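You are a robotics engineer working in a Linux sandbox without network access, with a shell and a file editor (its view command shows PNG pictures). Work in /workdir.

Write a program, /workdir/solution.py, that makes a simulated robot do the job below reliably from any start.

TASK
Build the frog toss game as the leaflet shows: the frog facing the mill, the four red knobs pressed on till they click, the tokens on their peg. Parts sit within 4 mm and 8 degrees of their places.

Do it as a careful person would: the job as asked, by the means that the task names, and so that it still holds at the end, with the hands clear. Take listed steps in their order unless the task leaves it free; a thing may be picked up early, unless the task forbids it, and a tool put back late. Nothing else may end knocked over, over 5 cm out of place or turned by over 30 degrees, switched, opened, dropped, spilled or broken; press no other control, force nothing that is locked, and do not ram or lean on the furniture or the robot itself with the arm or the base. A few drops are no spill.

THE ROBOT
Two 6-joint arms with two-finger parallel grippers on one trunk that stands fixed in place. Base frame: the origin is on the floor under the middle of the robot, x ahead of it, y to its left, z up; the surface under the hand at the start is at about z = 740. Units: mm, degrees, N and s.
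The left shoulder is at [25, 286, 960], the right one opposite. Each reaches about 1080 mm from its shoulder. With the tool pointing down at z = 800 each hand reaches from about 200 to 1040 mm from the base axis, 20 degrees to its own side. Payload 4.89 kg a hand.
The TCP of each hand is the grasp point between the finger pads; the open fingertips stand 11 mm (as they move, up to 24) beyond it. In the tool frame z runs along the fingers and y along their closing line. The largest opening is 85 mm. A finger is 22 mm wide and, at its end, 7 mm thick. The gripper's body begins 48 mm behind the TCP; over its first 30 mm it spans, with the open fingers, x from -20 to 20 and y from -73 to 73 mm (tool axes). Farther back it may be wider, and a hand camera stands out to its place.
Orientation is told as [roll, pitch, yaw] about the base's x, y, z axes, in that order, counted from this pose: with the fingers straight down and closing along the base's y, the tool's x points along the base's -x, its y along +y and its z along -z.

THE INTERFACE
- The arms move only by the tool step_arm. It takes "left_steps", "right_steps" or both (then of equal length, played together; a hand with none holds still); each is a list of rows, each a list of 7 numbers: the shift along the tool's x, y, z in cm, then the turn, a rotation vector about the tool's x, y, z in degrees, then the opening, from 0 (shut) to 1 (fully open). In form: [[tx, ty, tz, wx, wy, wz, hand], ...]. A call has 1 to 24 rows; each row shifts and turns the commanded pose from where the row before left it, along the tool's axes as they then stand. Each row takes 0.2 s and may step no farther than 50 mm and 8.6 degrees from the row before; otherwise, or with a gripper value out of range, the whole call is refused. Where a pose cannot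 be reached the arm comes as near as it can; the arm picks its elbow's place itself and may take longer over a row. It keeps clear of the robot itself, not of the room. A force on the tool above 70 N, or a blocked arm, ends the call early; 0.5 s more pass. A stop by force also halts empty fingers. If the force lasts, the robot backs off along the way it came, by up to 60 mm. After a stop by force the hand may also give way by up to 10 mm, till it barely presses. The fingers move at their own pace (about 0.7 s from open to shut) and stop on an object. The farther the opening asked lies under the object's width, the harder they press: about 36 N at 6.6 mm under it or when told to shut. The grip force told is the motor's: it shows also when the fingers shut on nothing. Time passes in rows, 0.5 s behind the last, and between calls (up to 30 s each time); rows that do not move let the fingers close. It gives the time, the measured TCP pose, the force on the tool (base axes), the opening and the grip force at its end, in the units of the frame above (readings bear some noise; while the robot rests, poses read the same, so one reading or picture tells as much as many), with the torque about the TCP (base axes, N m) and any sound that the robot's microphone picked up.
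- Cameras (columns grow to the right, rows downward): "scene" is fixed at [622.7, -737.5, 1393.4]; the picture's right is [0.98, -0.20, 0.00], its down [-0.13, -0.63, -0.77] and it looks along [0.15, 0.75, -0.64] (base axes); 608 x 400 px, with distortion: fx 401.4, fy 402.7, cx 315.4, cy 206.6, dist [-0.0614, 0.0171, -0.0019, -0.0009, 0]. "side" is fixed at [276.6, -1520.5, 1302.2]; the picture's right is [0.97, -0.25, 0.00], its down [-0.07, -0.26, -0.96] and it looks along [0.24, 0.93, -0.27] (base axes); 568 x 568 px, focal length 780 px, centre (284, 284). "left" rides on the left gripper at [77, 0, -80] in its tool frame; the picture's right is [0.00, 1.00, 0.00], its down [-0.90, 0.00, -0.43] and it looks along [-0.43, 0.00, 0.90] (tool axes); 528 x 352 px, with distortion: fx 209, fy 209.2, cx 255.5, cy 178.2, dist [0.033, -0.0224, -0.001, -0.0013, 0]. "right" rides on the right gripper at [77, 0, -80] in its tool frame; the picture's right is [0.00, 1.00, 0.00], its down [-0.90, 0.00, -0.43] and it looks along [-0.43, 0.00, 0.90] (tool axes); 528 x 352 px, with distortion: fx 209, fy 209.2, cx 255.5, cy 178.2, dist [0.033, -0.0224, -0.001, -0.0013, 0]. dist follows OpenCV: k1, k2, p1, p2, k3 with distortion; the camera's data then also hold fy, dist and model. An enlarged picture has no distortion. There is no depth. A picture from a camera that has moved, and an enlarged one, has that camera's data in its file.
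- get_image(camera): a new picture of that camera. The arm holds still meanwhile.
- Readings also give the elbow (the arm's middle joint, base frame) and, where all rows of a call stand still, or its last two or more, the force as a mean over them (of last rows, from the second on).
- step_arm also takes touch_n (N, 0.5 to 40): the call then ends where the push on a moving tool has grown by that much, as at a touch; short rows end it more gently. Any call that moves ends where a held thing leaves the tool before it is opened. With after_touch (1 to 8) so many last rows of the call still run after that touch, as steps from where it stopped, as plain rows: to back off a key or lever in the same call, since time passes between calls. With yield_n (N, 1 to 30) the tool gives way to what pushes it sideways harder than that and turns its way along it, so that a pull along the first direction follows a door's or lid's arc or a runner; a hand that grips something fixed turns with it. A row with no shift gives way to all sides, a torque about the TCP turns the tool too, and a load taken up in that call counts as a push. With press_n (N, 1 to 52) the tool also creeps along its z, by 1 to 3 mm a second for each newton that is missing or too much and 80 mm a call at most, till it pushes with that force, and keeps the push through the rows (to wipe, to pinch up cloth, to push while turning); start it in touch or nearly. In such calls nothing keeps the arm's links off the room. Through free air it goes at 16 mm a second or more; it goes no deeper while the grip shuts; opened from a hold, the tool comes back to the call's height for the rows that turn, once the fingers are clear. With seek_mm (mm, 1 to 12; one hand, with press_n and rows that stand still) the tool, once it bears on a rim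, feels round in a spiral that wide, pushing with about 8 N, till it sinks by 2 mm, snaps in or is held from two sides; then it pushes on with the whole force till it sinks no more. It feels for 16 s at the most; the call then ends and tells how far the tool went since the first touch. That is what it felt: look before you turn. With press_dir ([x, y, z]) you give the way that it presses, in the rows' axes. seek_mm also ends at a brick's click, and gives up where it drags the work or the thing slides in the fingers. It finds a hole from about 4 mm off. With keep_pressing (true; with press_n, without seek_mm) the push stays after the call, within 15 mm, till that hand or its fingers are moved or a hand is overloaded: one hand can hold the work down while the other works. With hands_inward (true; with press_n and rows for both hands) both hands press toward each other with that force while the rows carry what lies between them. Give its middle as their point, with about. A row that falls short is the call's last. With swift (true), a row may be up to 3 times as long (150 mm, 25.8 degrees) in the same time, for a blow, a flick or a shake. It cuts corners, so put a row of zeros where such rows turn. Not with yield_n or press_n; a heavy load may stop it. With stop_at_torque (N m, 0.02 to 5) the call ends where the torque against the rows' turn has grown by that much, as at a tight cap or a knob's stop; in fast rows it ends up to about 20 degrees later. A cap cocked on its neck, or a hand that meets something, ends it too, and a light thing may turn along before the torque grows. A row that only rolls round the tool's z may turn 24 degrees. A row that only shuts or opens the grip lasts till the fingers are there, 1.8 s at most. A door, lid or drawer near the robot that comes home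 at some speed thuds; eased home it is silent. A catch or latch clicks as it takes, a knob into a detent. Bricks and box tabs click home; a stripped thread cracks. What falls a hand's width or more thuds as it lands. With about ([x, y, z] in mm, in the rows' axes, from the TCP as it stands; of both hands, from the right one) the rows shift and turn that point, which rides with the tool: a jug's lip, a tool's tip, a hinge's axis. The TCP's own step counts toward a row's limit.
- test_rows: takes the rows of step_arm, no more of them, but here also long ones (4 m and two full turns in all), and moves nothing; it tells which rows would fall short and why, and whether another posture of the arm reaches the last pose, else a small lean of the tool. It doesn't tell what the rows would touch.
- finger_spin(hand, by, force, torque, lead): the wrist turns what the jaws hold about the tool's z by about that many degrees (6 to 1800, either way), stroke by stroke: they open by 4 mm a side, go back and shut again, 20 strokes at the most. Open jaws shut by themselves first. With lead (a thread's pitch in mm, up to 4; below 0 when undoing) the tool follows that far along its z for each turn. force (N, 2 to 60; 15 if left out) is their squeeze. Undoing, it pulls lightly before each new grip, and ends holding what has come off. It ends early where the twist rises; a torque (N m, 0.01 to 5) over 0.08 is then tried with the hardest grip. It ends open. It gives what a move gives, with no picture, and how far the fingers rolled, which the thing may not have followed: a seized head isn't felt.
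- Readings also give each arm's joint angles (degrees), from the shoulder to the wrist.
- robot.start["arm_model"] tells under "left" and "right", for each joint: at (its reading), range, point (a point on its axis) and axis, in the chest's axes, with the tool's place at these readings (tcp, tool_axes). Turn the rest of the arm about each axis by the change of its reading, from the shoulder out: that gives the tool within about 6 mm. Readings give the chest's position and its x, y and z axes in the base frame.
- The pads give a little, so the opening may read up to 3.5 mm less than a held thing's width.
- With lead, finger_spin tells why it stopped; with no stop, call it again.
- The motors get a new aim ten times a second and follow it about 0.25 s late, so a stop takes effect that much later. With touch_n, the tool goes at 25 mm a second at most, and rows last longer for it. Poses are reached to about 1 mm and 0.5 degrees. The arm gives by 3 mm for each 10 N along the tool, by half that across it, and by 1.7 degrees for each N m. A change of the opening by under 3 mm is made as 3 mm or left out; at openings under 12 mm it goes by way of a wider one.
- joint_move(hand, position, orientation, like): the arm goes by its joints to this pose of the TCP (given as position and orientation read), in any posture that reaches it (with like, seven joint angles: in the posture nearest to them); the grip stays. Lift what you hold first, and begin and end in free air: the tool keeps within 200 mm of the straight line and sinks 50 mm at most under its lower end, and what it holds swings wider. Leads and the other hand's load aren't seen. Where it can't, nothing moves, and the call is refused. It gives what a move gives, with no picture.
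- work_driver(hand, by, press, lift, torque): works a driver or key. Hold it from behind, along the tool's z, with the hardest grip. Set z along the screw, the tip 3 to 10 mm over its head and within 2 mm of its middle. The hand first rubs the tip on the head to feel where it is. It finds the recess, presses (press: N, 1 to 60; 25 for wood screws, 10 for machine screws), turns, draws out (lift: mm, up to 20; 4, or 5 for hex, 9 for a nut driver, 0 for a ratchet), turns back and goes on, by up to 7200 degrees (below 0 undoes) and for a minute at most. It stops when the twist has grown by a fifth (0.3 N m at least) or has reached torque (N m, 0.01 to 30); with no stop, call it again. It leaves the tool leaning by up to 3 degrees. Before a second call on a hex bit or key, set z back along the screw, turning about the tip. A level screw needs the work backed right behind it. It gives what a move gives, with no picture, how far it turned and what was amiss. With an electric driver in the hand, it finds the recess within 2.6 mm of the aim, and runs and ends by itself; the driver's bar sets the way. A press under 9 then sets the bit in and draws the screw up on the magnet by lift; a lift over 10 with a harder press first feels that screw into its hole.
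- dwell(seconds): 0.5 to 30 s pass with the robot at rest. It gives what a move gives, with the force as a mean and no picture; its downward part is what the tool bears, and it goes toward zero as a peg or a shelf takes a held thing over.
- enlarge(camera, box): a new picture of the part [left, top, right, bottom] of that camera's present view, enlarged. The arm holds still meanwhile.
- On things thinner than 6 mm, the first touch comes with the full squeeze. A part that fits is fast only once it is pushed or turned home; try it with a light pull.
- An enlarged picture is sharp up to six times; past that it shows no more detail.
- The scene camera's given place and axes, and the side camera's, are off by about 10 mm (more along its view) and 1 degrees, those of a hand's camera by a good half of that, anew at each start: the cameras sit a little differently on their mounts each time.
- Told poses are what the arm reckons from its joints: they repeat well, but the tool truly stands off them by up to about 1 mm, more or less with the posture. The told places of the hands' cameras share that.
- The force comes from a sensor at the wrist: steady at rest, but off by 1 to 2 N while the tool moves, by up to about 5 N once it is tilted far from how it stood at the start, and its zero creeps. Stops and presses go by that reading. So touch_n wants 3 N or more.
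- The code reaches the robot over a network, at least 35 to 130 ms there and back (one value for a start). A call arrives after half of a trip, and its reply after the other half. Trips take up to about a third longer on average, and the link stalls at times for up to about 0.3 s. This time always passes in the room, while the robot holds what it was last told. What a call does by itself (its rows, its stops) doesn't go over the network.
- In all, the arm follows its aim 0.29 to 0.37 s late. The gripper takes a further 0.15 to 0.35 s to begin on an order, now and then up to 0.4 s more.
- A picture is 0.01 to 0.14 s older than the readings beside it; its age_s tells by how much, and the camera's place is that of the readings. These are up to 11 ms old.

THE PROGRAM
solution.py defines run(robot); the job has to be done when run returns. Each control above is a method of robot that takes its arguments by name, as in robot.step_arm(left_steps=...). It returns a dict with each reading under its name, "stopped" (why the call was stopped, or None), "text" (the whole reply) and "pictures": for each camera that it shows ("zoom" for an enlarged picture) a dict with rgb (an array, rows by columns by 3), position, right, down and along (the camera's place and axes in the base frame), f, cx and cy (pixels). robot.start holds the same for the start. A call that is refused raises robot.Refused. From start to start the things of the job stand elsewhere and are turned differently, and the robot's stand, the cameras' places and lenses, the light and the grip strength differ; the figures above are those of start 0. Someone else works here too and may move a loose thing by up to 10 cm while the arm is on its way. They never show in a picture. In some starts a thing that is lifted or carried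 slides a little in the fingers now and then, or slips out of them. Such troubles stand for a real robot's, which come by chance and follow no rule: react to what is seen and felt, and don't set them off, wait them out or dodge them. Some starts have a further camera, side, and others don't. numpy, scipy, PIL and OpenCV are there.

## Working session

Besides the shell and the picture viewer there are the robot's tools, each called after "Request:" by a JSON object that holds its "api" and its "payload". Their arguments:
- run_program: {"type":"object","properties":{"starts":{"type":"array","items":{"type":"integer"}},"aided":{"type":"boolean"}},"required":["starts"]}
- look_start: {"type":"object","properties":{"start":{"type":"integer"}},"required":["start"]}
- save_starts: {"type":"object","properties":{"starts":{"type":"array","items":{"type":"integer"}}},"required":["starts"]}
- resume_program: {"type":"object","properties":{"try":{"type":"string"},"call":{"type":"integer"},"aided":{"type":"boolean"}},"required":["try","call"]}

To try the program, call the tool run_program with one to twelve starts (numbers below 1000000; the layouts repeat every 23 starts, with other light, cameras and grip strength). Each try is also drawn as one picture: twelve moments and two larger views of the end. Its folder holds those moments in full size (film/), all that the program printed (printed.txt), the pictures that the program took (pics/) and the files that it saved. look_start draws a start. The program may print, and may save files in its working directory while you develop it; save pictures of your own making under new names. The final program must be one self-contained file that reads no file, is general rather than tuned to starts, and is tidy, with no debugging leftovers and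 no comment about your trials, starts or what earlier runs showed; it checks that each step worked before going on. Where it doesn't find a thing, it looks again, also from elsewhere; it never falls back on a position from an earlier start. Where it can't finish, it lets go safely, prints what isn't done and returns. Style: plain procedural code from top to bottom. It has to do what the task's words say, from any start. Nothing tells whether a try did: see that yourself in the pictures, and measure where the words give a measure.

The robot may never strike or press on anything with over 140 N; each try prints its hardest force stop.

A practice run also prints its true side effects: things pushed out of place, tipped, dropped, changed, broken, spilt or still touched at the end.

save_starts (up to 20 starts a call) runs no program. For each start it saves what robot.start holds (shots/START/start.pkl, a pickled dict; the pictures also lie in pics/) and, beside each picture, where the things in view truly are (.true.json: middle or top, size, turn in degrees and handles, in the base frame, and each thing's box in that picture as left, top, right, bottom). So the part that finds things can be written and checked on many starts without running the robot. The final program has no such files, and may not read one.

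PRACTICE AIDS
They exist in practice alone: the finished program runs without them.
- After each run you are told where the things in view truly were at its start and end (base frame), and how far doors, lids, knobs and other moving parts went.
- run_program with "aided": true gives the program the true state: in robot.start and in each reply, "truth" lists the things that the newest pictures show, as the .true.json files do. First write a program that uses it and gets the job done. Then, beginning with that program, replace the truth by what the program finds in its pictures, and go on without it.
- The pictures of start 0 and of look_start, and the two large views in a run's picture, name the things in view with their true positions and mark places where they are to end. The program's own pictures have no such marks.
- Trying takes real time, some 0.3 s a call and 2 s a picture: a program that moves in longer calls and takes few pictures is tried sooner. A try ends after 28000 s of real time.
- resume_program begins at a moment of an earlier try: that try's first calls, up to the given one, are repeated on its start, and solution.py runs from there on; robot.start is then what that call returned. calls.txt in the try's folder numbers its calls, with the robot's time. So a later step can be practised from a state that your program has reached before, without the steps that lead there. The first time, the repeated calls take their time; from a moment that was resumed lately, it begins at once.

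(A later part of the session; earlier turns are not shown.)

```bash
cd /workdir; sed -n 1,250p src/f_find.py
```

```text
# ---------------------------------------------------------------- finding things by their colour

def solids_of(thing):
    return [carry(thing.T, solid) for solid in thing.model.solids]


def silhouette(picture, solids):
    filled = np.zeros(picture.rgb.shape[:2], np.uint8)
    for solid in solids:
        if ((solid - picture.eye[:3, 3]) @ picture.eye[:3, 2]).min() > 1:
            cv2.fillConvexPoly(filled, cv2.convexHull(np.int32(project(picture, solid).clip(-5000, 5000).round())), 1)
    return filled


def accounted_for(colour):
    """Solids that are known to have a colour: the green cabinet, the deck's red rings, and parts that are set."""
    owners = [thing for thing in world.things if thing.placed and COLOURS.get(thing.kind) == colour]
    rings = [carry(deck.T, circle(25, 12, at)) for deck in all_of("deck") for at in RINGS]
    return sum(map(solids_of, owners + all_of("cabinet") * (colour == "green")), rings * (colour == "red"))


def coloured(picture, colour):
    """How well each pixel fits a colour of the game (0 to 255). Colour that is accounted for counts neither way."""
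    if colour not in picture.masks:
        red, green, blue = cv2.split(np.log(picture.rgb + np.float32(3)))
        u, v, light = red - green, blue - green, np.maximum(np.maximum(red, green), blue)
        around = cv2.resize(cv2.medianBlur(np.uint8(light[::4, ::4] * 45), 31), light.shape[::-1]) / np.float32(45)
        margin = {"red": lambda: np.minimum(u + 0.55 * v - 0.33, (u + 0.55 * v - 0.3) / 6),
                  "blue": lambda: np.minimum(v - 0.12, -u - 0.05),
                  "green": lambda: np.minimum(-u - 0.14, 0.1 - v),
                  "brass": lambda: np.minimum(-0.27 - v - 1.9 * u, u + 0.1),
                  "black": lambda: np.minimum((around - light - 0.55) / 2, 0.15 + 0.2 * (around - light - 0.6) - np.maximum(abs(u - 0.08), abs(v + 0.2) / 2)),
                  "cream": lambda: np.minimum(np.minimum(0.17 - u, u + 0.04), np.minimum(0.17 - abs(v + 0.28), (light - 4.7) / 3)),
                  "wood": lambda: np.minimum(u - 0.05, -0.14 - v),
                  "white": lambda: np.minimum(0.1 - np.maximum(abs(u - 0.02), abs(v + 0.03)), (light - 4.4) / 3)}[colour]()
        picture.masks = {colour: np.uint8(np.clip(0.5 + margin / 0.12, 0, 1) * 255)}
        picture.masks[colour][(silhouette(picture, accounted_for(colour)) > 0) & (margin > 0)] = 128
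    return picture.masks[colour]


PLAN = SimpleNamespace(low=np.array([400.0, -600.0]), size=(270, 460), step=3.0)


def plan_view(picture, image, height):
    """An image of the picture's size, as it falls on a level plane."""
    plane = np.c_[X * PLAN.step, Y * PLAN.step, (*PLAN.low, height) - picture.eye[:3, 3]]
    warp = np.c_[X * picture.f, Y * picture.f, (*picture.centre, 1)] @ picture.eye[:3, :3].T @ plane
    return cv2.warpPerspective(image, warp, PLAN.size, flags=cv2.WARP_INVERSE_MAP | cv2.INTER_LINEAR)


def seen_from(group, points):
    seen = np.any([in_frame(picture, points, 1) for picture in group], 0)
    seen[seen] = unhidden(group[0].eye[:3, 3], points[seen], world.things, group[0].balls)
    return seen


def colour_volume(group, colour, heights):
    """What one station shows of a colour on level planes, by x, y and height."""
    return np.dstack([np.max([plan_view(picture, coloured(picture, colour), height) for picture in group], 0).T for height in heights])


def colour_spots(pictures, colour):
    """Places, not taken by known things, at which the stations agree on a patch of a colour; the surest come first."""
    heights, stations = np.arange(TABLE + 5, TABLE + 110, 6), stations_of(pictures)
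    volumes = [colour_volume(group, colour, heights) for group in stations]
    votes = ndimage.uniform_filter(np.sum(volumes, 0, np.float32) / 255, (3, 3, 1))
    cells = np.argwhere((votes > 1.3) & (votes == ndimage.maximum_filter(votes, (5, 5, 3))))
    places = np.c_[PLAN.low + PLAN.step * cells[:, :2], heights[cells[:, 2]]]
    seen = np.array([seen_from(group, places) for group in stations])
    ayes = (seen * np.array([volume[tuple(cells.T)] / 255 for volume in volumes])).sum(0)
    merit = ayes / (seen.sum(0) + 1.2)
    around = ndimage.uniform_filter(votes, (29, 29, 1))[tuple(cells.T)] / votes[tuple(cells.T)]
    return places[merit > 0.45][np.argsort((around - 1.5 * merit)[merit > 0.45])]


def ground(places, things):
    """The height of the highest surface at each of some places (x, y)."""
    heights = np.arange(TABLE + 0.5, TABLE + 150)
    columns = np.array([(x, y, z) for x, y in places for z in heights])
    filled = np.zeros(len(columns), bool)
    for thing in things:
        if norm(middle_of(thing)[:2] - places).min() < thing.model.radius:
            filled |= distance_to(thing.model.rough, carry(inv(thing.T), columns)) < 0
    return np.maximum((filled.reshape(len(places), -1) * (heights + 0.5)).max(1), TABLE)


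@functools.cache
def coloured_body(kind):
    """The centre of a part's coloured body, and points spread through it, counted from there."""
    points, depth = bulk(kind)
    points = spread(points[(depth < -0.6) & (abs(points[:, 0]) < (20.5 if kind == "mill" else np.inf))][:5000], 520)
    return points.mean(0), np.float32(points - points.mean(0))


def colour_patches(pictures, colour, place, cell):
    """For the nearest stations, the view around a place in cells of a size: 1 has the colour, -1 has not, 0 is hidden."""
    patches = []
    for group in sorted(stations_of(pictures), key=lambda group: norm(group[0].eye[:3, 3] - place) / group[0].f):
        back = group[0].eye[:3, 3] - place
        axes = turn(turn_onto(Z, back))
        points = place + np.c_[grid(*[np.arange(-40, 41) * cell] * 2), np.zeros(81 * 81)] @ axes.T
        group = [picture for picture in group if in_frame(picture, points[::7]).any()]
        if len(patches) < 8 and any(in_frame(picture, place) for picture in group):
            blurred = points + grid((-0.35, 0.35), (-0.35, 0.35), 0)[:, None] @ axes.T * cell
            fits = np.max([sample(coloured(picture, colour), project(picture, blurred)) for picture in group], (0, 1))
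            nearer = points.reshape(81, 81, 3)[1::3, 1::3].reshape(-1, 3)
            seen = seen_from(group, nearer + unit(group[0].eye[:3, 3] - nearer) * np.maximum(place[2] + 3 - nearer[:, 2:], 0) * 1.5)
            values = (fits.reshape(81, 81) / 127.5 - 1) * np.kron(seen.reshape(27, 27), np.ones((3, 3)))
            patches.append(SimpleNamespace(values=np.float32(values.T), axes=np.float32(axes), distance=np.float32(norm(back))))
    return patches


def silhouette_scores(body, turns, shifts, patches, cell):
    """How much of the colour the silhouette of a body covers, by turn and shift, as a share of its own area."""
    scores, areas = 0, 1
    for patch in patches:
        seen = body @ (np.float32(turns).transpose(0, 2, 1) @ patch.axes)
        cells = (seen[..., :2] / (cell - seen[..., 2:] * (cell / patch.distance)) + 14).astype(int).clip(0, 27)
        silhouettes = np.zeros((len(turns), 28 * 28), np.float32)
        silhouettes[np.arange(len(turns))[:, None], cells[..., 0] * 28 + cells[..., 1]] = 1
        places = grid(*[np.arange(28) + 26.5] * 2) + (shifts @ patch.axes)[:, None, :2] / cell
        values = sample(patch.values, places)
        scores, areas = scores + silhouettes @ values.T, areas + silhouettes.mean(0) @ (0.2 + 0.8 * abs(values).mean(0))
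    return scores / areas


def likely_poses(pictures, kind, place):
    """The poses of a part near a place whose silhouettes fit its colour best, with a score for each."""
    centre, body = coloured_body(kind)
    cell = float(norm(body).max()) / 11
    anyhow, resting = Rotation.random(3500, 0).as_matrix(), (ANY_TURN[:, None] @ resting_poses(kind)).reshape(-1, 4, 4)
    lowest_tilt = 0.75 if kind == "deck" else -2
    anyhow, resting = anyhow[anyhow[:, 2, 2] > lowest_tilt][:350], resting[resting[:, 2, 2] > lowest_tilt]
    patches, shifts = colour_patches(pictures, COLOURS[kind], place, cell), grid(*[np.arange(-5, 6) * 2 * cell] * 3)
    if len(patches) < 2:
        return []
    scores = silhouette_scores(body, anyhow[:120], shifts, patches, cell)
    place = place + shifts[np.sort(scores, 0)[-10:].mean(0).argmax()]
    patches, shifts = colour_patches(pictures, COLOURS[kind], place, cell), grid(*[np.arange(-4, 5) * 0.8 * cell] * 3)
    levels = np.unique(ground(place[:2] + grid((-12, 0, 12), (-12, 0, 12)), world.things))
    turns, guesses = np.vstack([resting[:, :3, :3], anyhow]), []
    for scatter in (0, 7):
        scores = silhouette_scores(body, turns, shifts, patches, cell)
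        lowest = (turns[:, 2] @ (SHAPES[kind].corners - centre).T).min(1)[:, None] + (place + shifts)[:, 2]
        scores -= 0.05 * np.maximum(TABLE - lowest - 0.4 * cell, 0) / cell
        if not scatter:
            scores[:len(resting)] += 0.04 * (abs(lowest[:len(resting), :, None] - levels).min(2) < 0.5 * cell)
        best = np.argsort(-scores.max(1))[:30]
        guesses += [(scores[k].max(), pose(place + shifts[scores[k].argmax()] - turns[k] @ centre, turns[k])) for k in best]
        turns = turn(np.random.default_rng(0).normal(0, 6, (300, 3))) @ np.repeat(turns[best], 10, 0)
    chosen = []
    for score, T in sorted(guesses, key=lambda guess: -guess[0]):
        if len(chosen) < 5 and all(apartness(kind, T, other) > 0.1 * SHAPES[kind].radius for _, other in chosen):
            chosen.append((score, T))
    return chosen


def best_pictures(pictures, place, count):
    """For the stations that show a place largest, the picture of each that has it nearest its middle."""
    shown = [min(group, key=lambda picture: norm(project(picture, place) - LENS.size / 2))
             for group in stations_of(pictures)]
    shown = [picture for picture in shown if in_frame(picture, place, -10)]
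    return sorted(shown, key=lambda picture: norm(picture.eye[:3, 3] - place) / picture.f)[:count]


def clearance(points, things):
    """How far each of some points stays from the table and from things."""
    gaps = [distance_to(thing.model.rough, carry(inv(thing.T), points)) for thing in things
            if norm(middle_of(thing) - points).min() < thing.model.radius + 10]
    return np.min([points[:, 2] - TABLE] + gaps, 0)


def plausible(thing):
    """Whether a thing rests on something without being sunk into it, and is not one that is known already."""
    gaps = np.sort(clearance(dots_of(thing), world.things))
    known = any(norm(middle_of(other) - middle_of(thing)) < (5 if thing.kind == "token" else 11) for other in all_of(thing.kind))
    return bool(gaps[0] < max(6, thing.model.radius / 8) and gaps[22] > -2.5 and not known)


def rest_on_ground(thing):
    """A thing that is found about level with the table or the tray stands right on it."""
    level = ground(middle_of(thing)[None, :2], all_of("tray"))[0]
    gap = dots_of(thing)[:, 2].min() - level
    if level <= TRAY and -4.5 < gap < 1.5:
        thing.T = shifted(thing.T, -Z * gap)


def filling(thing, pictures):
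    """How much of a part's colour there is on those points of its body that nothing hides."""
    centre, body = coloured_body(thing.kind)
    points, values = carry(thing.T, centre + 0.85 * body[:150]), [[0]]
    for picture in pictures:
        seen = in_frame(picture, points, 1) & unhidden(picture.eye[:3, 3], points, obstacles(thing), picture.balls)
        values.append(sample(coloured(picture, COLOURS[thing.kind]), project(picture, points[seen])))
    return np.concatenate(values).mean() / 255


def spill(thing, pictures):
    """How much of a part's colour there is just outside its outline."""
    shares = []
    for picture in pictures:
        inside, pixels = silhouette(picture, solids_of(thing)), picture.f / norm(middle_of(thing) - picture.eye[:3, 3])
        near, far = (cv2.dilate(inside, np.ones((2 * int(mm * pixels) + 1,) * 2, np.uint8)) for mm in (1.5, 5))
        shares += [coloured(picture, COLOURS[thing.kind])[far > near].mean() / 255] if (far > near).any() else []
    return np.mean(shares or [1])


def recognise(pictures, kinds, place):
    """The part, of some kinds that share a colour, that the pictures show at a place; None if there is none."""
    results = []
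    for kind in kinds:
        guesses = likely_poses(pictures, kind, place)
        guesses = [(score, T @ twin) for score, T in guesses for twin in HALF_TURN[:1 + (kind == "deck")]]
        for score, T in guesses:
            if score > max(guesses[0][0] - 0.12, 0.33):
                thing = new_thing(kind, T)
                for reach in (3.5, 2) if kind in SMALL else (12, 6, 2.5):
                    views = best_pictures(pictures, middle_of(thing), 7)
                    found = fit([thing], [LOOSE], views, reach)[0]
                rest_on_ground(thing)
                thing.spill = spill(thing, views)  # dev
                merit = found + score / 2 - max(spill(thing, views) - 0.15, 0) / 2
                mistaken = sum(norm(middle_of(thing) - other) < 20 for other in world.mistakes)
                thing.merit = merit - 0.15 * mistaken
                results += [thing] if found > 0.4 and merit > 0.72 and mistaken < 3 and plausible(thing) else []
                if found > 0.7 and kind != "knob":
                    break
    return max(results, key=lambda thing: thing.merit, default=None)


def face_lettering(board, pictures):
    """Turns what is known of the back board so that its lettering is on its front."""
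    votes = 0
    for picture, side in itertools.product(pictures, BOTH):
        patch = carry(board.T, grid(np.arange(-42, 43), 4 * side, np.arange(49, 63)))
        if side * unit(picture.eye[:3, 3] - patch[0]) @ board.T[:3, 1] > 0.35 and in_frame(picture, patch).all():
            usual, bright = np.percentile(sample(picture.rgb, project(picture, patch))[:, 0], (30, 92))
            votes += side if bright > 1.4 * usual else -side
    if votes > 0:
        board.T = board.T @ spun(180)


def find_by_colour(pictures):
    """Adds missing parts to the known things, as far as the pictures show them. Doubtful ones give way to surer ones."""
    for colour in dict.fromkeys(COLOURS[kind] for kind in COLOURS if missing(kind)):
        kinds, tried, doubtful = [kind for kind in COLOURS if COLOURS[kind] == colour], [], []
        for place in colour_spots(pictures, colour):
            wanted = [kind for kind in kinds if missing(kind)]
```

```bash
cd /workdir; sed -n 250,500p src/f_find.py
```

```text
            wanted = [kind for kind in kinds if missing(kind)]
            taken = any(distance_to(thing.model.rough, carry(inv(thing.T), [place]))[0]
                        < (8 if thing.kind in (*kinds, "leaflet") else -2) for thing in world.things)
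            if wanted and not taken and len(tried) < 14 and all(norm(place - other) > 14 for other in tried):
                tried.append(place)
                thing = recognise(pictures, wanted, place)
                if thing and thing.kind == "back board":
                    face_lettering(thing, pictures)
                if thing:
                    (world.things if thing.merit > 0.95 else doubtful).append(thing)
        for thing in sorted(doubtful, key=lambda thing: -thing.merit):
            if missing(thing.kind) and all(norm(middle_of(thing) - middle_of(other)) > 12 for other in world.things):
                world.things.append(thing)


# ---------------------------------------------------------------- finding flat-topped things by their outline

def level_edges(pictures, height):
    """A plan of the edges that all views put at the same place on a level: their strength by doubled angle."""
    total, count = np.zeros((*PLAN.size[::-1], 2), np.float32), np.full((*PLAN.size[::-1], 1), 1.5, np.float32)
    for picture in pictures:
        seen = cv2.erode(plan_view(picture, np.ones(picture.rgb.shape[:2], np.uint8), height), np.ones((5, 5)))
        left, top, width, depth = cv2.boundingRect(seen)
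        part = np.s_[top:top + depth, left:left + width]
        if seen.any():
            logs = np.log(plan_view(picture, cv2.GaussianBlur(picture.rgb, (0, 0), 1.3), height)[part] + np.float32(15))
            dx, dy = (cv2.Sobel(logs, cv2.CV_32F, *order) for order in ((1, 0), (0, 1)))
            xx, xy, yy = ((a * b).sum(2) for a, b in ((dx, dx), (dx, dy), (dy, dy)))
            total[part] += np.dstack([xx - yy, 2 * xy]) * (seen[part] / (xx + yy + 0.8))[..., None]
            count[part] += seen[part][..., None]
    total /= count
    return total - cv2.GaussianBlur(total, (0, 0), 3)


def match_outline(pictures, model, height, floor=TABLE):
    """The poses on a floor that best lay a shape's edges at a height over it on those in the pictures."""
    level = model.sharp & (abs(model.at[:, 2] - height) < 0.3) & (abs(model.along[:, 2]) < 0.1)
    points, along = (v[level, 0] + 1j * v[level, 1] for v in (model.at, model.along))
    half, best = int(abs(points).max() / PLAN.step) + 2, []
    edges = np.pad(level_edges(pictures, floor + height), ((half, half), (half, half), (0, 0)))
    for yaw in np.arange(0, 360, 2.5):
        spin = np.exp(1j * np.radians(yaw))
        stencil = np.zeros((2 * half + 1, 2 * half + 1), np.complex64)
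        cells = np.round(np.array([(points * spin).imag, (points * spin).real]) / PLAN.step).astype(int) + half
        np.add.at(stencil, tuple(cells), -(along * spin) ** 2 / abs(along))
        scores = cv2.matchTemplate(edges, cv2.GaussianBlur(np.dstack([stencil.real, stencil.imag]), (0, 0), 0.7), cv2.TM_CCORR)
        _, score, _, cell = cv2.minMaxLoc(scores)
        best.append((score, yaw, *(PLAN.low + PLAN.step * np.array(cell))))
    peaks = sorted((row for k, row in enumerate(best) if row >= max(best[k - 1], best[(k + 1) % len(best)])), reverse=True)
    return [pose((x, y, floor), turn(Z * yaw)) for score, yaw, x, y in peaks[:3] if score > 0.6 * peaks[0][0]]


def match_leaflet(pictures):
    """The poses at which the leaflet's white margins, and what is beside them, fit the pictures best."""
    heights = np.arange(12, 160, 21)
    white = np.sum([colour_volume(group, "white", TABLE + heights) for group in stations_of(pictures)], 0, np.float32)
    white, best = ndimage.uniform_filter(white, (2, 2, 1)), []
    marks = [(side * (210 - 8 * sign), 0.577 * (height - 4.7), level, sign)
             for level, height in enumerate(heights) for side in BOTH for sign in BOTH]
    marks = np.array(marks + [(x, 10 * sign - 4, 0, sign / 2) for x in range(-200, 201, 40) for sign in BOTH])
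    for yaw in np.arange(-135, -45, 1.5):
        cells = np.round(marks[:, :3] @ turn(Z * yaw)[:2].T / PLAN.step).astype(int)
        scores = sum(sign * np.roll(white[..., int(level)], -cell, (0, 1)) for cell, (_, _, level, sign) in zip(cells, marks))
        best.append((scores.max(), yaw, *(PLAN.low + PLAN.step * np.array(np.unravel_index(scores.argmax(), scores.shape)))))
    return [pose((x, y, TABLE), turn(Z * yaw)) for _, yaw, x, y in sorted(best, reverse=True)[:3]]


def showing(pictures, thing, count):
    """So many of the pictures that show a good part of a thing."""
    near = [picture for picture in pictures if in_frame(picture, carry(thing.T, thing.model.dots)).mean() > 0.1]
    return near[::len(near) // count + 1]


def add_standing(pictures, kind, guesses):
    """Adds the thing that stands on the table at the best of some guesses, with the parts that the pictures show in it."""
    results = []
    for T in guesses:
        thing = new_thing(kind, T)
        for reach in (7, 2.5):
            found = fit([thing], [STANDING], showing(pictures, thing, 12), reach)[0]
        if found > 0.5 and sum(seen_from(group, middle_of(thing)[None])[0] for group in stations_of(pictures)) > 1:
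            parts = [new_thing(part, thing.T @ pose(place)) for part, place in HOLDS.get(kind, []) if missing(part)]
            shown = [fit([part], [SEATED], showing(pictures, part, 12), 2)[0] for part in parts]
            results.append((found + sum(shown) / 4, thing.T, [part for part, share in zip(parts, shown) if share > 0.35]))
    if results:
        _, T, parts = max(results, key=lambda result: result[0])
        world.things += [new_thing(kind.replace("full ", ""), T)] + parts


# ---------------------------------------------------------------- finding a divider by its long edges

def edge_support(pictures, points, along):
    """How well the pictures agree that edges run through points in some directions (0 to 1)."""
    flat, along = points.reshape(-1, 3), np.broadcast_to(along, points.shape).reshape(-1, 3)
    total, count = np.zeros(len(flat)), np.zeros(len(flat))
    for group in stations_of(pictures):
        unseen = np.ones(len(flat), bool)
        for picture in group:
            i = np.flatnonzero(unseen & in_frame(picture, flat))
            pixels, unseen[i] = project(picture, flat[i]), False
            offsets, clearness = nearest_edges(picture, pixels, unit(project(picture, flat[i] + along[i]) - pixels)[:, ::-1] * (1, -1), 3)
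            total[i] += np.minimum(2 * clearness, 1) ** 2 * np.exp(-(offsets / 2.2) ** 2)
        count += ~unseen
    return (total / np.maximum(count, 5)).reshape(points.shape[:-1])


def straight_edges(pictures):
    """Straight edges in space that belong neither to the table nor to a known thing, as pairs of ends; the surest come first."""
    rays, eyes, edges = [np.zeros((0, 2, 3))], [np.zeros((0, 3))], []
    for picture in pictures:
        lines = cv2.createLineSegmentDetector(scale=0.6).detect(np.uint8(70 * np.log1p(picture.rgb[..., :2].mean(2) / 8)))[0]
        lines = np.reshape([] if lines is None else lines, (-1, 2, 2))
        lines = lines[norm(lines[:, 0] - lines[:, 1]) > 45]
        rays.append(unit(np.dstack([(lines - picture.centre) / picture.f, np.ones((len(lines), 2))])) @ picture.eye[:3, :3].T)
        eyes.append(np.tile(picture.eye[:3, 3], (len(lines), 1)))
    rays, eyes = np.vstack(rays), np.vstack(eyes)
    normals = unit(np.cross(rays[:, 0], rays[:, 1]))
    for eye, pair, normal in zip(eyes, rays, normals):
        j = np.flatnonzero((abs(normals @ normal) < 0.96) & (norm(eyes - eye) > 30))
        ends = eye + pair * (((eyes[j] - eye) * normals[j]).sum(1)[:, None] / (normals[j] @ pair.T + 1e-9))[..., None]
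        shared = angle((ends.mean(1) - eyes[j])[:, None], rays[j]).max(1) < angle(rays[j, 0], rays[j, 1])
        edges.append(ends[shared & (abs(ends[..., 2] - TABLE - 70).max(1) < 73)])
    owner, edges = np.repeat(np.arange(len(edges)), list(map(len, edges))), np.vstack([np.zeros((0, 2, 3)), *edges])
    along = edges[:, 1:] - edges[:, :1]
    points = edges[:, :1] + np.linspace(0.1, 0.9, 5)[:, None] * along
    supports, chosen = edge_support(pictures, points, unit(along)).mean(1), []
    best = np.argsort(-supports)[np.unique(owner[np.argsort(-supports)], return_index=True)[1]]
    for k in best[np.argsort(-(supports * norm(along[:, 0]).clip(None, 100) ** 0.3)[best])]:
        if len(chosen) < 12 and np.median(clearance(points[k], world.things)) > 2.5:
            chosen += [edges[k]] if all(norm(np.cross(edges[k] - a, unit(b - a))).max() > 3 for a, b in chosen) else []
    return chosen


def wooden(pictures, points):
    """How much wood the stations show at some points, as far as they see them (0 to 1)."""
    total, count = 0, 0
    for group in stations_of(pictures):
        seen = points[seen_from(group, points)]
        total += np.max([sample(coloured(picture, "wood"), project(picture, seen)) for picture in group], 0).sum() / 255
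        count += len(seen)
    return total / max(count, 4 * len(points))


def planks_along(pictures, model, start, end):
    """Poses for the middle of a plank that has a long edge through two points, with how well its other edges are borne out."""
    (length, _, width), along = model.high - model.low, unit(end - start)
    asides = turn(np.arange(0, 360, 3)[:, None] * along) @ unit(np.cross(along, Z))
    supports = edge_support(pictures, np.linspace(start, end, 9) + width * asides[:, None], along).mean(1)
    peaks = np.flatnonzero(supports == ndimage.maximum_filter1d(supports, 7, mode="wrap"))
    steps, span = (start + end) / 2 + np.arange(-length, length, 1.5)[:, None] * along, int(round(length / 1.5))
    guesses = []
    for aside in asides[peaks[np.argsort(-supports[peaks])[:3]]]:
        ends = edge_support(pictures, steps[:, None] + np.linspace(0.15, 0.85, 5)[:, None] * width * aside, aside).mean(1)
        sides = edge_support(pictures, steps[:, None] + np.outer((0, width), aside), along).mean(1).cumsum()
        scores = ndimage.uniform_filter1d(ends[:-span] + ends[span:] + 5 * (sides[span:] - sides[:-span]) / span, 2)
        T = pose(steps[scores.argmax()] + (length * along + width * aside) / 2, np.c_[along, np.cross(aside, along), aside])
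        guesses.append((scores.max() + 2 * wooden(pictures, carry(T, grid(np.linspace(-0.45, 0.45, 10) * length, 0, (-12, 0, 12)))), T))
    return guesses


def find_divider(pictures, kind):
    """Adds a divider that lies or leans anywhere, if the pictures show it."""
    model, results = SHAPES[kind], []
    guesses = [guess for edge in straight_edges(pictures) for guess in planks_along(pictures, model, *edge)]
    faces = np.array([pose(Y * 3), pose(Y * -3), spun(9, X), spun(-9, X)]) @ pose(-model.middle)
    notch = grid((-3.35, 3.35), (-3, 3), np.arange(4, 15, 2) + 20 * (kind == "long divider"))
    for score, T in sorted(guesses, key=lambda guess: -guess[0])[:12]:
        thing = new_thing(kind, T @ faces[0])
        views = showing(pictures, thing, 14)
        best_fit([thing], [LOOSE], views, T @ faces, (3, 1.5), 0.8)
        ways = thing.T @ pose(model.middle) @ spun(np.array([0, 180]), X) @ pose(-model.middle)
        notched = [edge_support(pictures, carry(way, notch), way[:3, 2]).mean() for way in ways]
        thing.T = ways[np.argmax(notched)]
        found = fit([thing], [LOOSE], views, 1.5)[0]
        thing.merit = found + score / 6 + np.ptp(notched) / 2 - 1 - 0.15 * sum(norm(middle_of(thing) - other) < 20 for other in world.mistakes)
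        results += [thing] if found > 0.6 and thing.merit > 0.92 and plausible(thing) else []
    world.things += sorted(results, key=lambda thing: -thing.merit)[:1]


# ---------------------------------------------------------------- taking stock

def find_in_places(pictures):
    """Adds missing parts that sit in a holder or in the game."""
    places = [(kind, holder.T @ pose(place)) for name, holds in HOLDS.items() for kind, place in holds
              for holder in all_of(name.replace("full ", ""))]
    places += [(kind, T) for kind in SEATS if ready(kind) for T in free_seats(kind)]
    for kind, T in places:
        part = new_thing(kind, T)
        if missing(kind) and all(norm(middle_of(part) - middle_of(other)) > 4 for other in all_of(kind)):
            if fit([part], [SEATED], showing(pictures, part, 12), 3)[0] > 0.6:
                world.things.append(part)


def find_everything(pictures):
    for kind, height in (("cabinet", 50), ("deck", 12), ("tray", 16)):
        if not all_of(kind):
            add_standing(pictures, kind, match_outline(pictures, SHAPES[kind], height))
    if not all_of("rack"):
        slides = pose(grid((-4, 4), (-2.5, 2.5), 0))
        add_standing(pictures, "full rack", [T @ slide for T in match_outline(pictures, SHAPES["full rack"], 46) for slide in slides])
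    if not all_of("leaflet"):
        add_standing(pictures, "leaflet", match_leaflet(pictures))
    find_in_places(pictures)
    find_by_colour(pictures)
    for kind in filter(missing, DIVIDERS):
        find_divider(pictures, kind)


def borne_out(thing, spread, pictures):
    """Whether a thing is where it is thought to be, as far as the pictures show that place."""
    views, before = best_pictures(pictures, middle_of(thing), 7), thing.T
    if sum(len(outline(thing, view)[0]) > 25 for view in views) < 3:
        return True
    found, thing.T = fit([thing], [spread], views, 3)[0], before
    note("   borne", thing.kind, "%.2f" % found) if found < 0.5 else None  # dev
    return found > (0.45 if spread is STANDING else 0.33)


def take_stock(pictures):
    """Brings what is known of all things up to date with some pictures."""
    known = list(world.things)  # dev
    for base in (placed("deck") or all_of("cabinet")):
        if not borne_out(base, STANDING, pictures):
            before = base.T
            guesses = match_outline(pictures, base.model, 12 if base.placed else 50, before[2, 3])
            if best_fit([base], [STANDING], pictures, [before, *guesses], (7, 2.5), 0.7)[0] < 0.5:
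                base.T = before
            carry_along()
            note("game now at", base.T[:3, 3], "from", before[:3, 3])
    find_everything(pictures)
    gone = [part for part in obstacles(*world.held.values()) if part.kind in SEATS
            and not (part.placed and part.kind in (*DIVIDERS, "deck", "knob")) and not borne_out(part, LOOSE, pictures)]
    if gone:
        note("gone:", [(part.kind, middle_of(part).round().tolist()) for part in gone])
        world.things = obstacles(*gone)
        find_everything(pictures)
    note("stock", *["%s%s t%.0f m%.2f" % (t.kind, middle_of(t).round(), angle(t.T[:3, 2], Z), t.merit) for t in world.things if t not in known], "missing", [k for k in COUNTS if missing(k)])
    show(pictures, [t for t in world.things if t not in known], "stock")
```

```bash
cd /workdir; cat src/g_plan.py
```

```text
# ---------------------------------------------------------------- room for the arms

def room(centres, radii, things, enough=15.0):
    """How far sets of balls stay from the table and from things; no more than enough is told."""
    flat, sizes = centres.reshape(-1, 3), np.broadcast_to(radii, centres.shape[:-1]).ravel()
    gaps = np.minimum(flat[:, 2] - sizes - TABLE, enough)
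    for thing in things:
        corners = carry(thing.T, box(*zip(thing.model.low, thing.model.high)))
        near = np.arange(len(flat))
        for axis in (1, 0, 2):
            beyond = np.maximum(corners[:, axis].min() - flat[near, axis], flat[near, axis] - corners[:, axis].max())
            near = near[beyond < sizes[near] + gaps[near]]
        if len(near):
            gaps[near] = np.minimum(gaps[near], distance_to(thing.model.rough, carry(inv(thing.T), flat[near])) - sizes[near])
    return gaps.reshape(centres.shape[:-1]).min(-1)


def arm_room(hand, T, gap, things, enough=15.0):
    """The same for an arm at tool poses. Its big links count as a little bigger than they are."""
    centres, radii = arm_balls(hand, T, gap)
    return room(centres, radii + np.minimum(radii * 0.2, 8) * (radii > 15), things, enough)


def between(mine, theirs, least):
    """The gap between two sets of balls, counting only those from some radius up."""
    (a, r), (b, s) = ((centres[..., radii >= least, :], radii[radii >= least]) for centres, radii in (mine, theirs))
    return (norm(a[..., None, :] - b[..., None, :, :]) - r[:, None] - s).min((-1, -2))


def arms_apart(hand, T, gap):
    """How far an arm at tool poses stays from the other arm. The robot itself keeps its big links a little apart."""
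    mine, theirs = arm_balls(hand, T, gap), arm_balls(OTHER[hand], tool(OTHER[hand]), finger_gap(OTHER[hand]))
    return np.minimum(between(mine, theirs, 8), between(mine, theirs, 50) - 16)


def path_room(hand, path):
    """For each pose on a path, how clear the arm and what it holds stay; below zero where the arm cannot go."""
    held = world.held[hand]
    things = obstacles(held)
    gaps = np.minimum(arm_room(hand, path, finger_gap(hand), things), arms_apart(hand, path, finger_gap(hand)) - 12)
    if held:
        gaps = np.minimum(gaps, room(carry(path @ held.grip, held.model.dots), 3.0, things))
    return np.where(posture(hand, path).spare < -1, -99, gaps)


def route(hand, goal):
    """Tool poses that lead clear of everything to a goal, as low and direct as may be; None if none are found."""
    start = tool(hand)
    ends = path_room(hand, np.array([start, goal]))
    low, upright = max(start[2, 3], goal[2, 3]), np.array([1, 0.4, 0.4, 1])
    for draw_in, rise, right_up in itertools.product((0, 60, 160), (None, 0, 30, 70, 130, 220), (False, True)):
        stops = []
        for T in (start, goal) if rise is not None else ():
            inward = unit(SHOULDER * MIRROR[hand] - T[:3, 3]) * (draw_in, draw_in, 0)
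            axes = tool_axes(hand, posture(hand, T).angles * upright) if right_up else T[:3, :3]
            stops.append(pose((*T[:2, 3], low + rise) + inward, axes))
        legs = list(zip([start] + stops, stops + [goal]))
        path = np.vstack([sweep(hand, A, B, 4) for A, B in legs])
        off = path[:, :3, 3] - np.array([start, goal])[:, None, :3, 3]
        needed = np.minimum(ends, 3)[:, None] - 0.5 + (norm(off[..., :2]) + np.maximum(abs(off[..., 2]) - 60, 0)) / 6
        if (path_room(hand, path) >= needed.min(0).clip(-5, 10)).all():
            return np.vstack([sweep(hand, A, B) for A, B in legs])
    return None


# ---------------------------------------------------------------- ways to hold a part

PINCHES = {"long divider": [(Y, 6, grid((0, 30, 60, 90), 0, 28)), (Z, 38, grid((25, 55, 85), BOTH, 19))],
           "short divider": [(Y, 6, grid((22, 50, 75), 0, 28)), (Z, 38, grid((25, 50, 75), BOTH, 19))],
           "deck": [(Y, 44, grid(0, 40, 21))],
           "knob": [(X, 18.6, grid(0, 0, (11, 14))), (Z, 25, grid(0, 0, 12))],
           "frog": [(X, 40.6, grid(0, (2, 8), 17)), (Y, 38.6, grid((-13, 13), 0, 14)), (X, 30.8, grid(0, -10, 41)),
                    (X, 12, grid(0, 0, 5)), (Y, 16, grid(0, 0, 5))],
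           "back board": [(Y, 8, np.array([(x, 0, 76 - abs(x) / 5) for x in (0, -30, 30, -60, 60)])), (Z, 80, grid(0, 0, 51))],
           "post": [(X, 12, grid(0, 0, (25, 31))), (Y, 16, grid(0, 0, (25, 33))), (Z, 44, grid(0, 0, 22))],
           "mill": [(Y, 27.2, grid(0, 0, (-5, 2, 9))), (X, 42, grid(0, 0, 10))],
           "bridge": [(Y, 14, np.array([(0, 0, 51), (18, 0, 44)])), (X, 58, grid(0, 0, 24))],
           "token": [(X, 32, grid(0, 0, 3.5))]}


@functools.cache
def grips(kind):
    """Tool poses in a part's frame that pinch it, their widths, and a cost for the less secure ones."""
    points, depth = bulk(kind)
    centre, found = points[depth < 0].mean(0), []
    for axis, width, contacts in PINCHES[kind]:
        contact, lean, roll, deep, aside = grid(range(len(contacts)), range(0, 360, 15), (0, 180), (2.5, 5, 9, 14), (-6, 0, 6)).T
        contact, along = contacts[contact.astype(int)], -X if axis is Z else -Z
        axes = turn(lean[:, None] * axis) @ np.c_[np.cross(axis, along), axis, along] @ turn(roll[:, None] * Z)
        T = pose(contact, axes) @ pose(np.c_[aside, 0 * aside, deep - fingertip(width)])
        balls = gripper_balls(width + 1.5)
        gaps = distance_to(SHAPES[kind].rough, carry(T, balls[:, :3]).reshape(-1, 3)).reshape(len(T), -1) - balls[:, 3]
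        costs = 2.5 / deep + abs(aside) / 15 + norm((contact - centre)[:, :2]) / 60
        found.append([v[(gaps.min(1) > -0.6) & (gaps[:, balls[:, 3] > 5].min(1) > 3)] for v in (T, np.full(len(T), width), costs, aside == 0)])
    return SimpleNamespace(**dict(zip(("T", "width", "cost", "centred"), map(np.concatenate, zip(*found)))))


def only(grip, chosen):
    return SimpleNamespace(**{name: values[chosen] for name, values in vars(grip).items()})


def hold_costs(hand, grip, poses, things, own=(), slack=8):
    """How awkward it is to hold a part with each grip (columns) at each of its poses (rows); inf where it can't be done."""
    costs, upward = np.full((len(poses), len(grip.T)), np.inf), poses[:, 2, :3]
    rows, columns = np.nonzero((upward @ grip.T[:, :3, 2].T < -0.48) & (abs(upward @ grip.T[:, :3, 1].T) < 0.6))
    T = poses[rows] @ grip.T[columns]
    spare = np.minimum(posture(hand, T).spare, posture(hand, shifted(T, Z * 50)).spare)
    cost = (angle(T[:, :3, 2], -Z) / 35) ** 2 + 4 * T[:, 2, 1] ** 2 + np.maximum(1 - spare / 30, 0) ** 2
    for other in world.failed:
        cost += 4 * ((norm(T[:, :2, 3] - other[:2, 3]) < 20) & (abs(T[:, :3, 1] @ other[:3, 1]) > 0.9) & (T[:, :3, 2] @ other[:3, 2] > 0.95))
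    needed = 0.8 if slack > 6 else -0.3
    for width in np.unique(grip.width):
        some = np.flatnonzero((spare > 2) & (grip.width[columns] == width))
        for opening, height, others in ((slack, 0, [*things, *own]), (0, 0, things), (slack, 14, [*things, *own])):
            gaps = np.concatenate([arm_room(hand, shifted(T[part], Z * height), min(width + opening, 85), others, 6)
                                   for part in np.array_split(some, len(some) // 1500 + 1)])
            cost[some] += 0.8 / np.maximum(gaps, 0.6)
            some = some[gaps > needed]
        costs[rows[some], columns[some]] = cost[some]
    return costs


PLAIN, TRICKY = [(0, 8)], [(0, 4.5), (-12, 15), (12, 15), (-24, 22), (24, 22)]


def picks(part, things, ways):
    """For each hand the grips that can take a part where it is, with their costs and the part's pose in the shut fingers.

    A way says by how many degrees the shutting fingers may turn the part, and how much wider than it they come down.
    """
    grip, found = grips(part.kind), {}
    sources = [turned_about(part.T, Z * skew, middle_of(part)) @ SYMMETRIES[part.kind] for skew, _ in ways]
    for hand in HANDS:
        costs = np.vstack([hold_costs(hand, grip, poses, things, [part], slack) + abs(skew) / 10 for poses, (skew, slack) in zip(sources, ways)])
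        options = SimpleNamespace(T=grip.T, width=grip.width, cost=grip.cost + costs.min(0), source=np.vstack(sources)[costs.argmin(0)])
        if (costs < np.inf).any():
            found[hand] = only(options, options.cost < np.inf)
    return found


def plan_move(part, options, targets, extra=None):
    """The cheapest of some picks that brings a part to one of some poses: seats, or stopovers with an extra cost each."""
    plans = []
    for hand, grip in options.items():
        costs = 1.5 * hold_costs(hand, grip, targets, obstacles(part)) + grip.cost + (0 if extra is None else extra[:, None])
        if (costs < np.inf).any():
            row, k = np.unravel_index(costs.argmin(), costs.shape)
            plans.append(SimpleNamespace(cost=costs.min(), part=part, hand=hand, source=grip.source[k], target=targets[row],
                                         grip=grip.T[k], width=grip.width[k], way="seat" if extra is None else "aside"))
    return cheapest(plans)


def cheapest(plans):
    return min(filter(None, plans), key=lambda plan: plan.cost, default=None)


# ---------------------------------------------------------------- ways to a seat that take two grips

def table_outline():
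    """Lines around all that stands on the table, and one well back from its front: what lies within them is safe table top."""
    corners = np.vstack([carry(thing.T, thing.model.corners)[:, :2] for thing in world.things])
    return np.vstack([ConvexHull(corners).equations, (-1, 0, corners[:, 0].min() + 60)])


def free_spots(part):
    """The roomiest places for a part: on the table's right, middle and left, and on the tray."""
    places = grid(np.arange(500, 900, 10), np.arange(-450, 451, 10), TABLE)
    gaps = 10 - (places[:, :2] @ world.table[:, :2].T + world.table[:, 2]).max(1)
    zones = [abs(places[:, 1] - y) <= 150 for y in (-300, 0, 300)]
    for tray in all_of("tray"):
        flat = carry(tray.T, [(-70, -195, 16), (0, -195, 16), (70, -195, 16), (10, -130, 16), (70, -130, 16)])
        places, gaps = np.vstack([places, flat]), np.r_[gaps, np.full(len(flat), 65)]
        zones = [np.r_[zone, np.zeros(len(flat), bool)] for zone in zones] + [places[:, 2] > TABLE]
    for thing in obstacles(part):
        apart = distance_to(thing.model.rough, carry(inv(thing.T), places + Z * 6)) - 15 * (thing.kind == "cabinet")
        gaps = np.where((thing.kind == "tray") & (places[:, 2] > TABLE), gaps, np.minimum(gaps, apart))
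    merit = np.minimum(gaps - part.model.radius, 70) - norm(places[:, :2] - (650, 0)) / 25
    best = [np.where(zone, merit, -999).argmax() for zone in zones]
    return [places[k] for k in best if gaps[k] > min(part.model.radius, 45)]


def lying_clear(part, lies):
    """Poses for a part on the free spots, in some ways of lying, in which it keeps clear of other things."""
    round_part = len(SYMMETRIES[part.kind]) > 8
    poses = np.array([pose(spot) @ spin @ lie for spot in free_spots(part) for lie in lies
                      for spin in ANY_TURN[::24 if round_part and abs(lie[2, 2]) > 0.9999 else 2]]).reshape(-1, 4, 4)
    return poses[room(carry(shifted(poses, Z * 8), part.model.dots), 0.0, obstacles(part)) > 6]


def stopovers(part):
    """Poses in which a part may be put down to be taken anew, and what it costs to go on from each to a seat."""
    kind, like, rests = part.kind, SYMMETRIES[part.kind], lying_clear(part, steady_poses(part.kind))
    poses, grip = (rests[:, None] @ like).reshape(-1, 4, 4), only(grips(kind), grips(kind).centred)
    holds = np.hstack([hold_costs(hand, grip, poses, obstacles(part)) for hand in HANDS])
    holds = holds.reshape(len(rests), len(like), holds.shape[1]).min(1)
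    seating = 1.5 * np.concatenate([hold_costs(hand, grip, seat_poses(kind), obstacles(part)).min(0) for hand in HANDS])
    costs = np.full(len(rests), 50.0)
    for _ in range(3):
        onward = np.minimum(seating, (1.5 * holds + costs[:, None]).min(0, initial=np.inf)) + np.tile(grip.cost, 2)
        costs = np.minimum(costs, 4 + (holds + onward).min(1))
    return poses, costs.repeat(len(like))


def plan_aside(part):
    """A move that brings a part to a stopover or, failing that, gets a loose neighbour out of the way."""
    neighbours = sorted(loose(*SMALL), key=lambda other: norm(middle_of(other) - middle_of(part)))[:4]
    blockers = [other for other in neighbours if 0 < norm(middle_of(other) - middle_of(part)) < 110]
    for ways in (PLAIN, TRICKY):
        for mover in [part] + blockers:
            if mover is part or picks(part, obstacles(part, mover), ways):
                options = picks(mover, obstacles(mover), ways)
                plan = plan_move(mover, options, *stopovers(mover)) if options else None
                if plan:
                    return plan
    return None


def placed_balls(T, gap):
    balls = gripper_balls(gap)
    return carry(T, balls[:, :3]), balls[:, 3]


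def meeting_pose(part, hand, first, second):
    """A pose in the air at which one hand can hold a part with a first grip and the other with a second; or None."""
    upright = pose(axes=turn(turn_onto(first[:3, 2] + second[:3, 2], -Z))) @ pose(-part.model.middle)
    spots = np.array([spot + Z * height for spot in [*free_spots(part), np.array([650, 0, TABLE])] for height in (110, 190)])
    poses = (pose(spots)[:, None] @ ANY_TURN @ upright).reshape(-1, 4, 4)
    merit = np.minimum(room(carry(poses, part.model.dots), 0.0, obstacles(part), 30), 30)
    for holder, grip in ((hand, first), (OTHER[hand], second)):
        for T in (poses @ grip, poses @ grip @ pose(-Z * 70)):
            merit = np.min([merit, posture(holder, T).spare, arm_room(holder, T, 85, obstacles(part), 30)], 0)
    links = between(arm_balls(hand, poses @ first, 85), arm_balls(OTHER[hand], poses @ second, 85), 40)
    merit = np.minimum(merit, links - 20)
    return poses[(merit - poses[:, 2, 3] / 20).argmax()] if merit[(merit - poses[:, 2, 3] / 20).argmax()] > 12 else None


def go_together(first, first_width, second, second_width):
    """Whether two hands can hold a part with these grips at once, and each can open."""
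    return 55 < angle(first[:3, 2], second[:3, 2]) < 150 and all(
        between(placed_balls(first, first_width + wider), placed_balls(second, second_width + wider), 0) > 14 for wider in (16, 0))


def plan_handover(part):
    """A pick by one hand, and a grip with which the other can take the part over in the air and bring it to a seat."""
    grip, plans = only(grips(part.kind), grips(part.kind).centred), []
    for hand, options in picks(part, obstacles(part), PLAIN).items():
        seating = 1.5 * hold_costs(OTHER[hand], grip, seat_poses(part.kind), obstacles(part)).min(0) + grip.cost
        seconds = [(seating[j], like @ grip.T[j], grip.width[j]) for j in seating.argsort() if seating[j] < np.inf
                   for like in SYMMETRIES[part.kind]]
        pairs = []
        for i in options.cost.argsort()[:20]:
            fitting = (second for second in seconds if go_together(options.T[i], options.width[i], *second[1:]))
            pairs += [(options.cost[i] + cost + 4, i, second, width) for cost, second, width in itertools.islice(fitting, 0, 12, 3)]
        for cost, i, second, width in sorted(pairs, key=lambda pair: pair[0])[:16]:
            meeting = meeting_pose(part, hand, options.T[i], second)
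            if meeting is not None:
                plans.append(SimpleNamespace(cost=cost, part=part, hand=hand, source=options.source[i], target=meeting, grip=options.T[i],
                                             width=options.width[i], way="across", second=second, second_width=width))
                break
    return cheapest(plans)


def plan_step(kind):
    """The best move for one of the loose parts of a kind: to its place, or where that is too awkward, to another grip."""
    plans = [plan_move(part, picks(part, obstacles(part), PLAIN), seat_poses(kind)) for part in loose(kind)]
    if kind in (*DIVIDERS, "back board", "bridge") and all(plan is None or plan.cost > 13 for plan in plans):
        plans += map(plan_handover, loose(kind))
    if all(plan is None or plan.cost > 13 for plan in plans):
        plans.append(next(filter(None, map(plan_aside, loose(kind))), None))
    return cheapest(plans)


def easiest(hand, poses, extra=0):
    """Of some poses for the held part, the one that its present grip allows best; None if it allows none."""
    part = world.held[hand]
    grip = SimpleNamespace(T=inv(part.grip)[None], width=np.array([part.width]))
    costs = hold_costs(hand, grip, poses, obstacles(part), slack=6)[:, 0] + extra
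    return poses[costs.argmin()] if (costs < np.inf).any() else None


def hemmed_in():
    """The small parts that no hand could well take once the game has grown up to their turn."""
    things, parts = world.things, []
    for kind in SEATS:
        coming = [new_thing(kind, T) for T in free_seats(kind)]
        for part in loose(kind) if kind in SMALL else []:
            parts += [] if picks(part, [thing for thing in things + coming[:4 * (kind == "knob")] if thing is not part], PLAIN) else [part]
        things = [thing for thing in things if thing.kind != kind or thing.placed] + coming
    return parts
```

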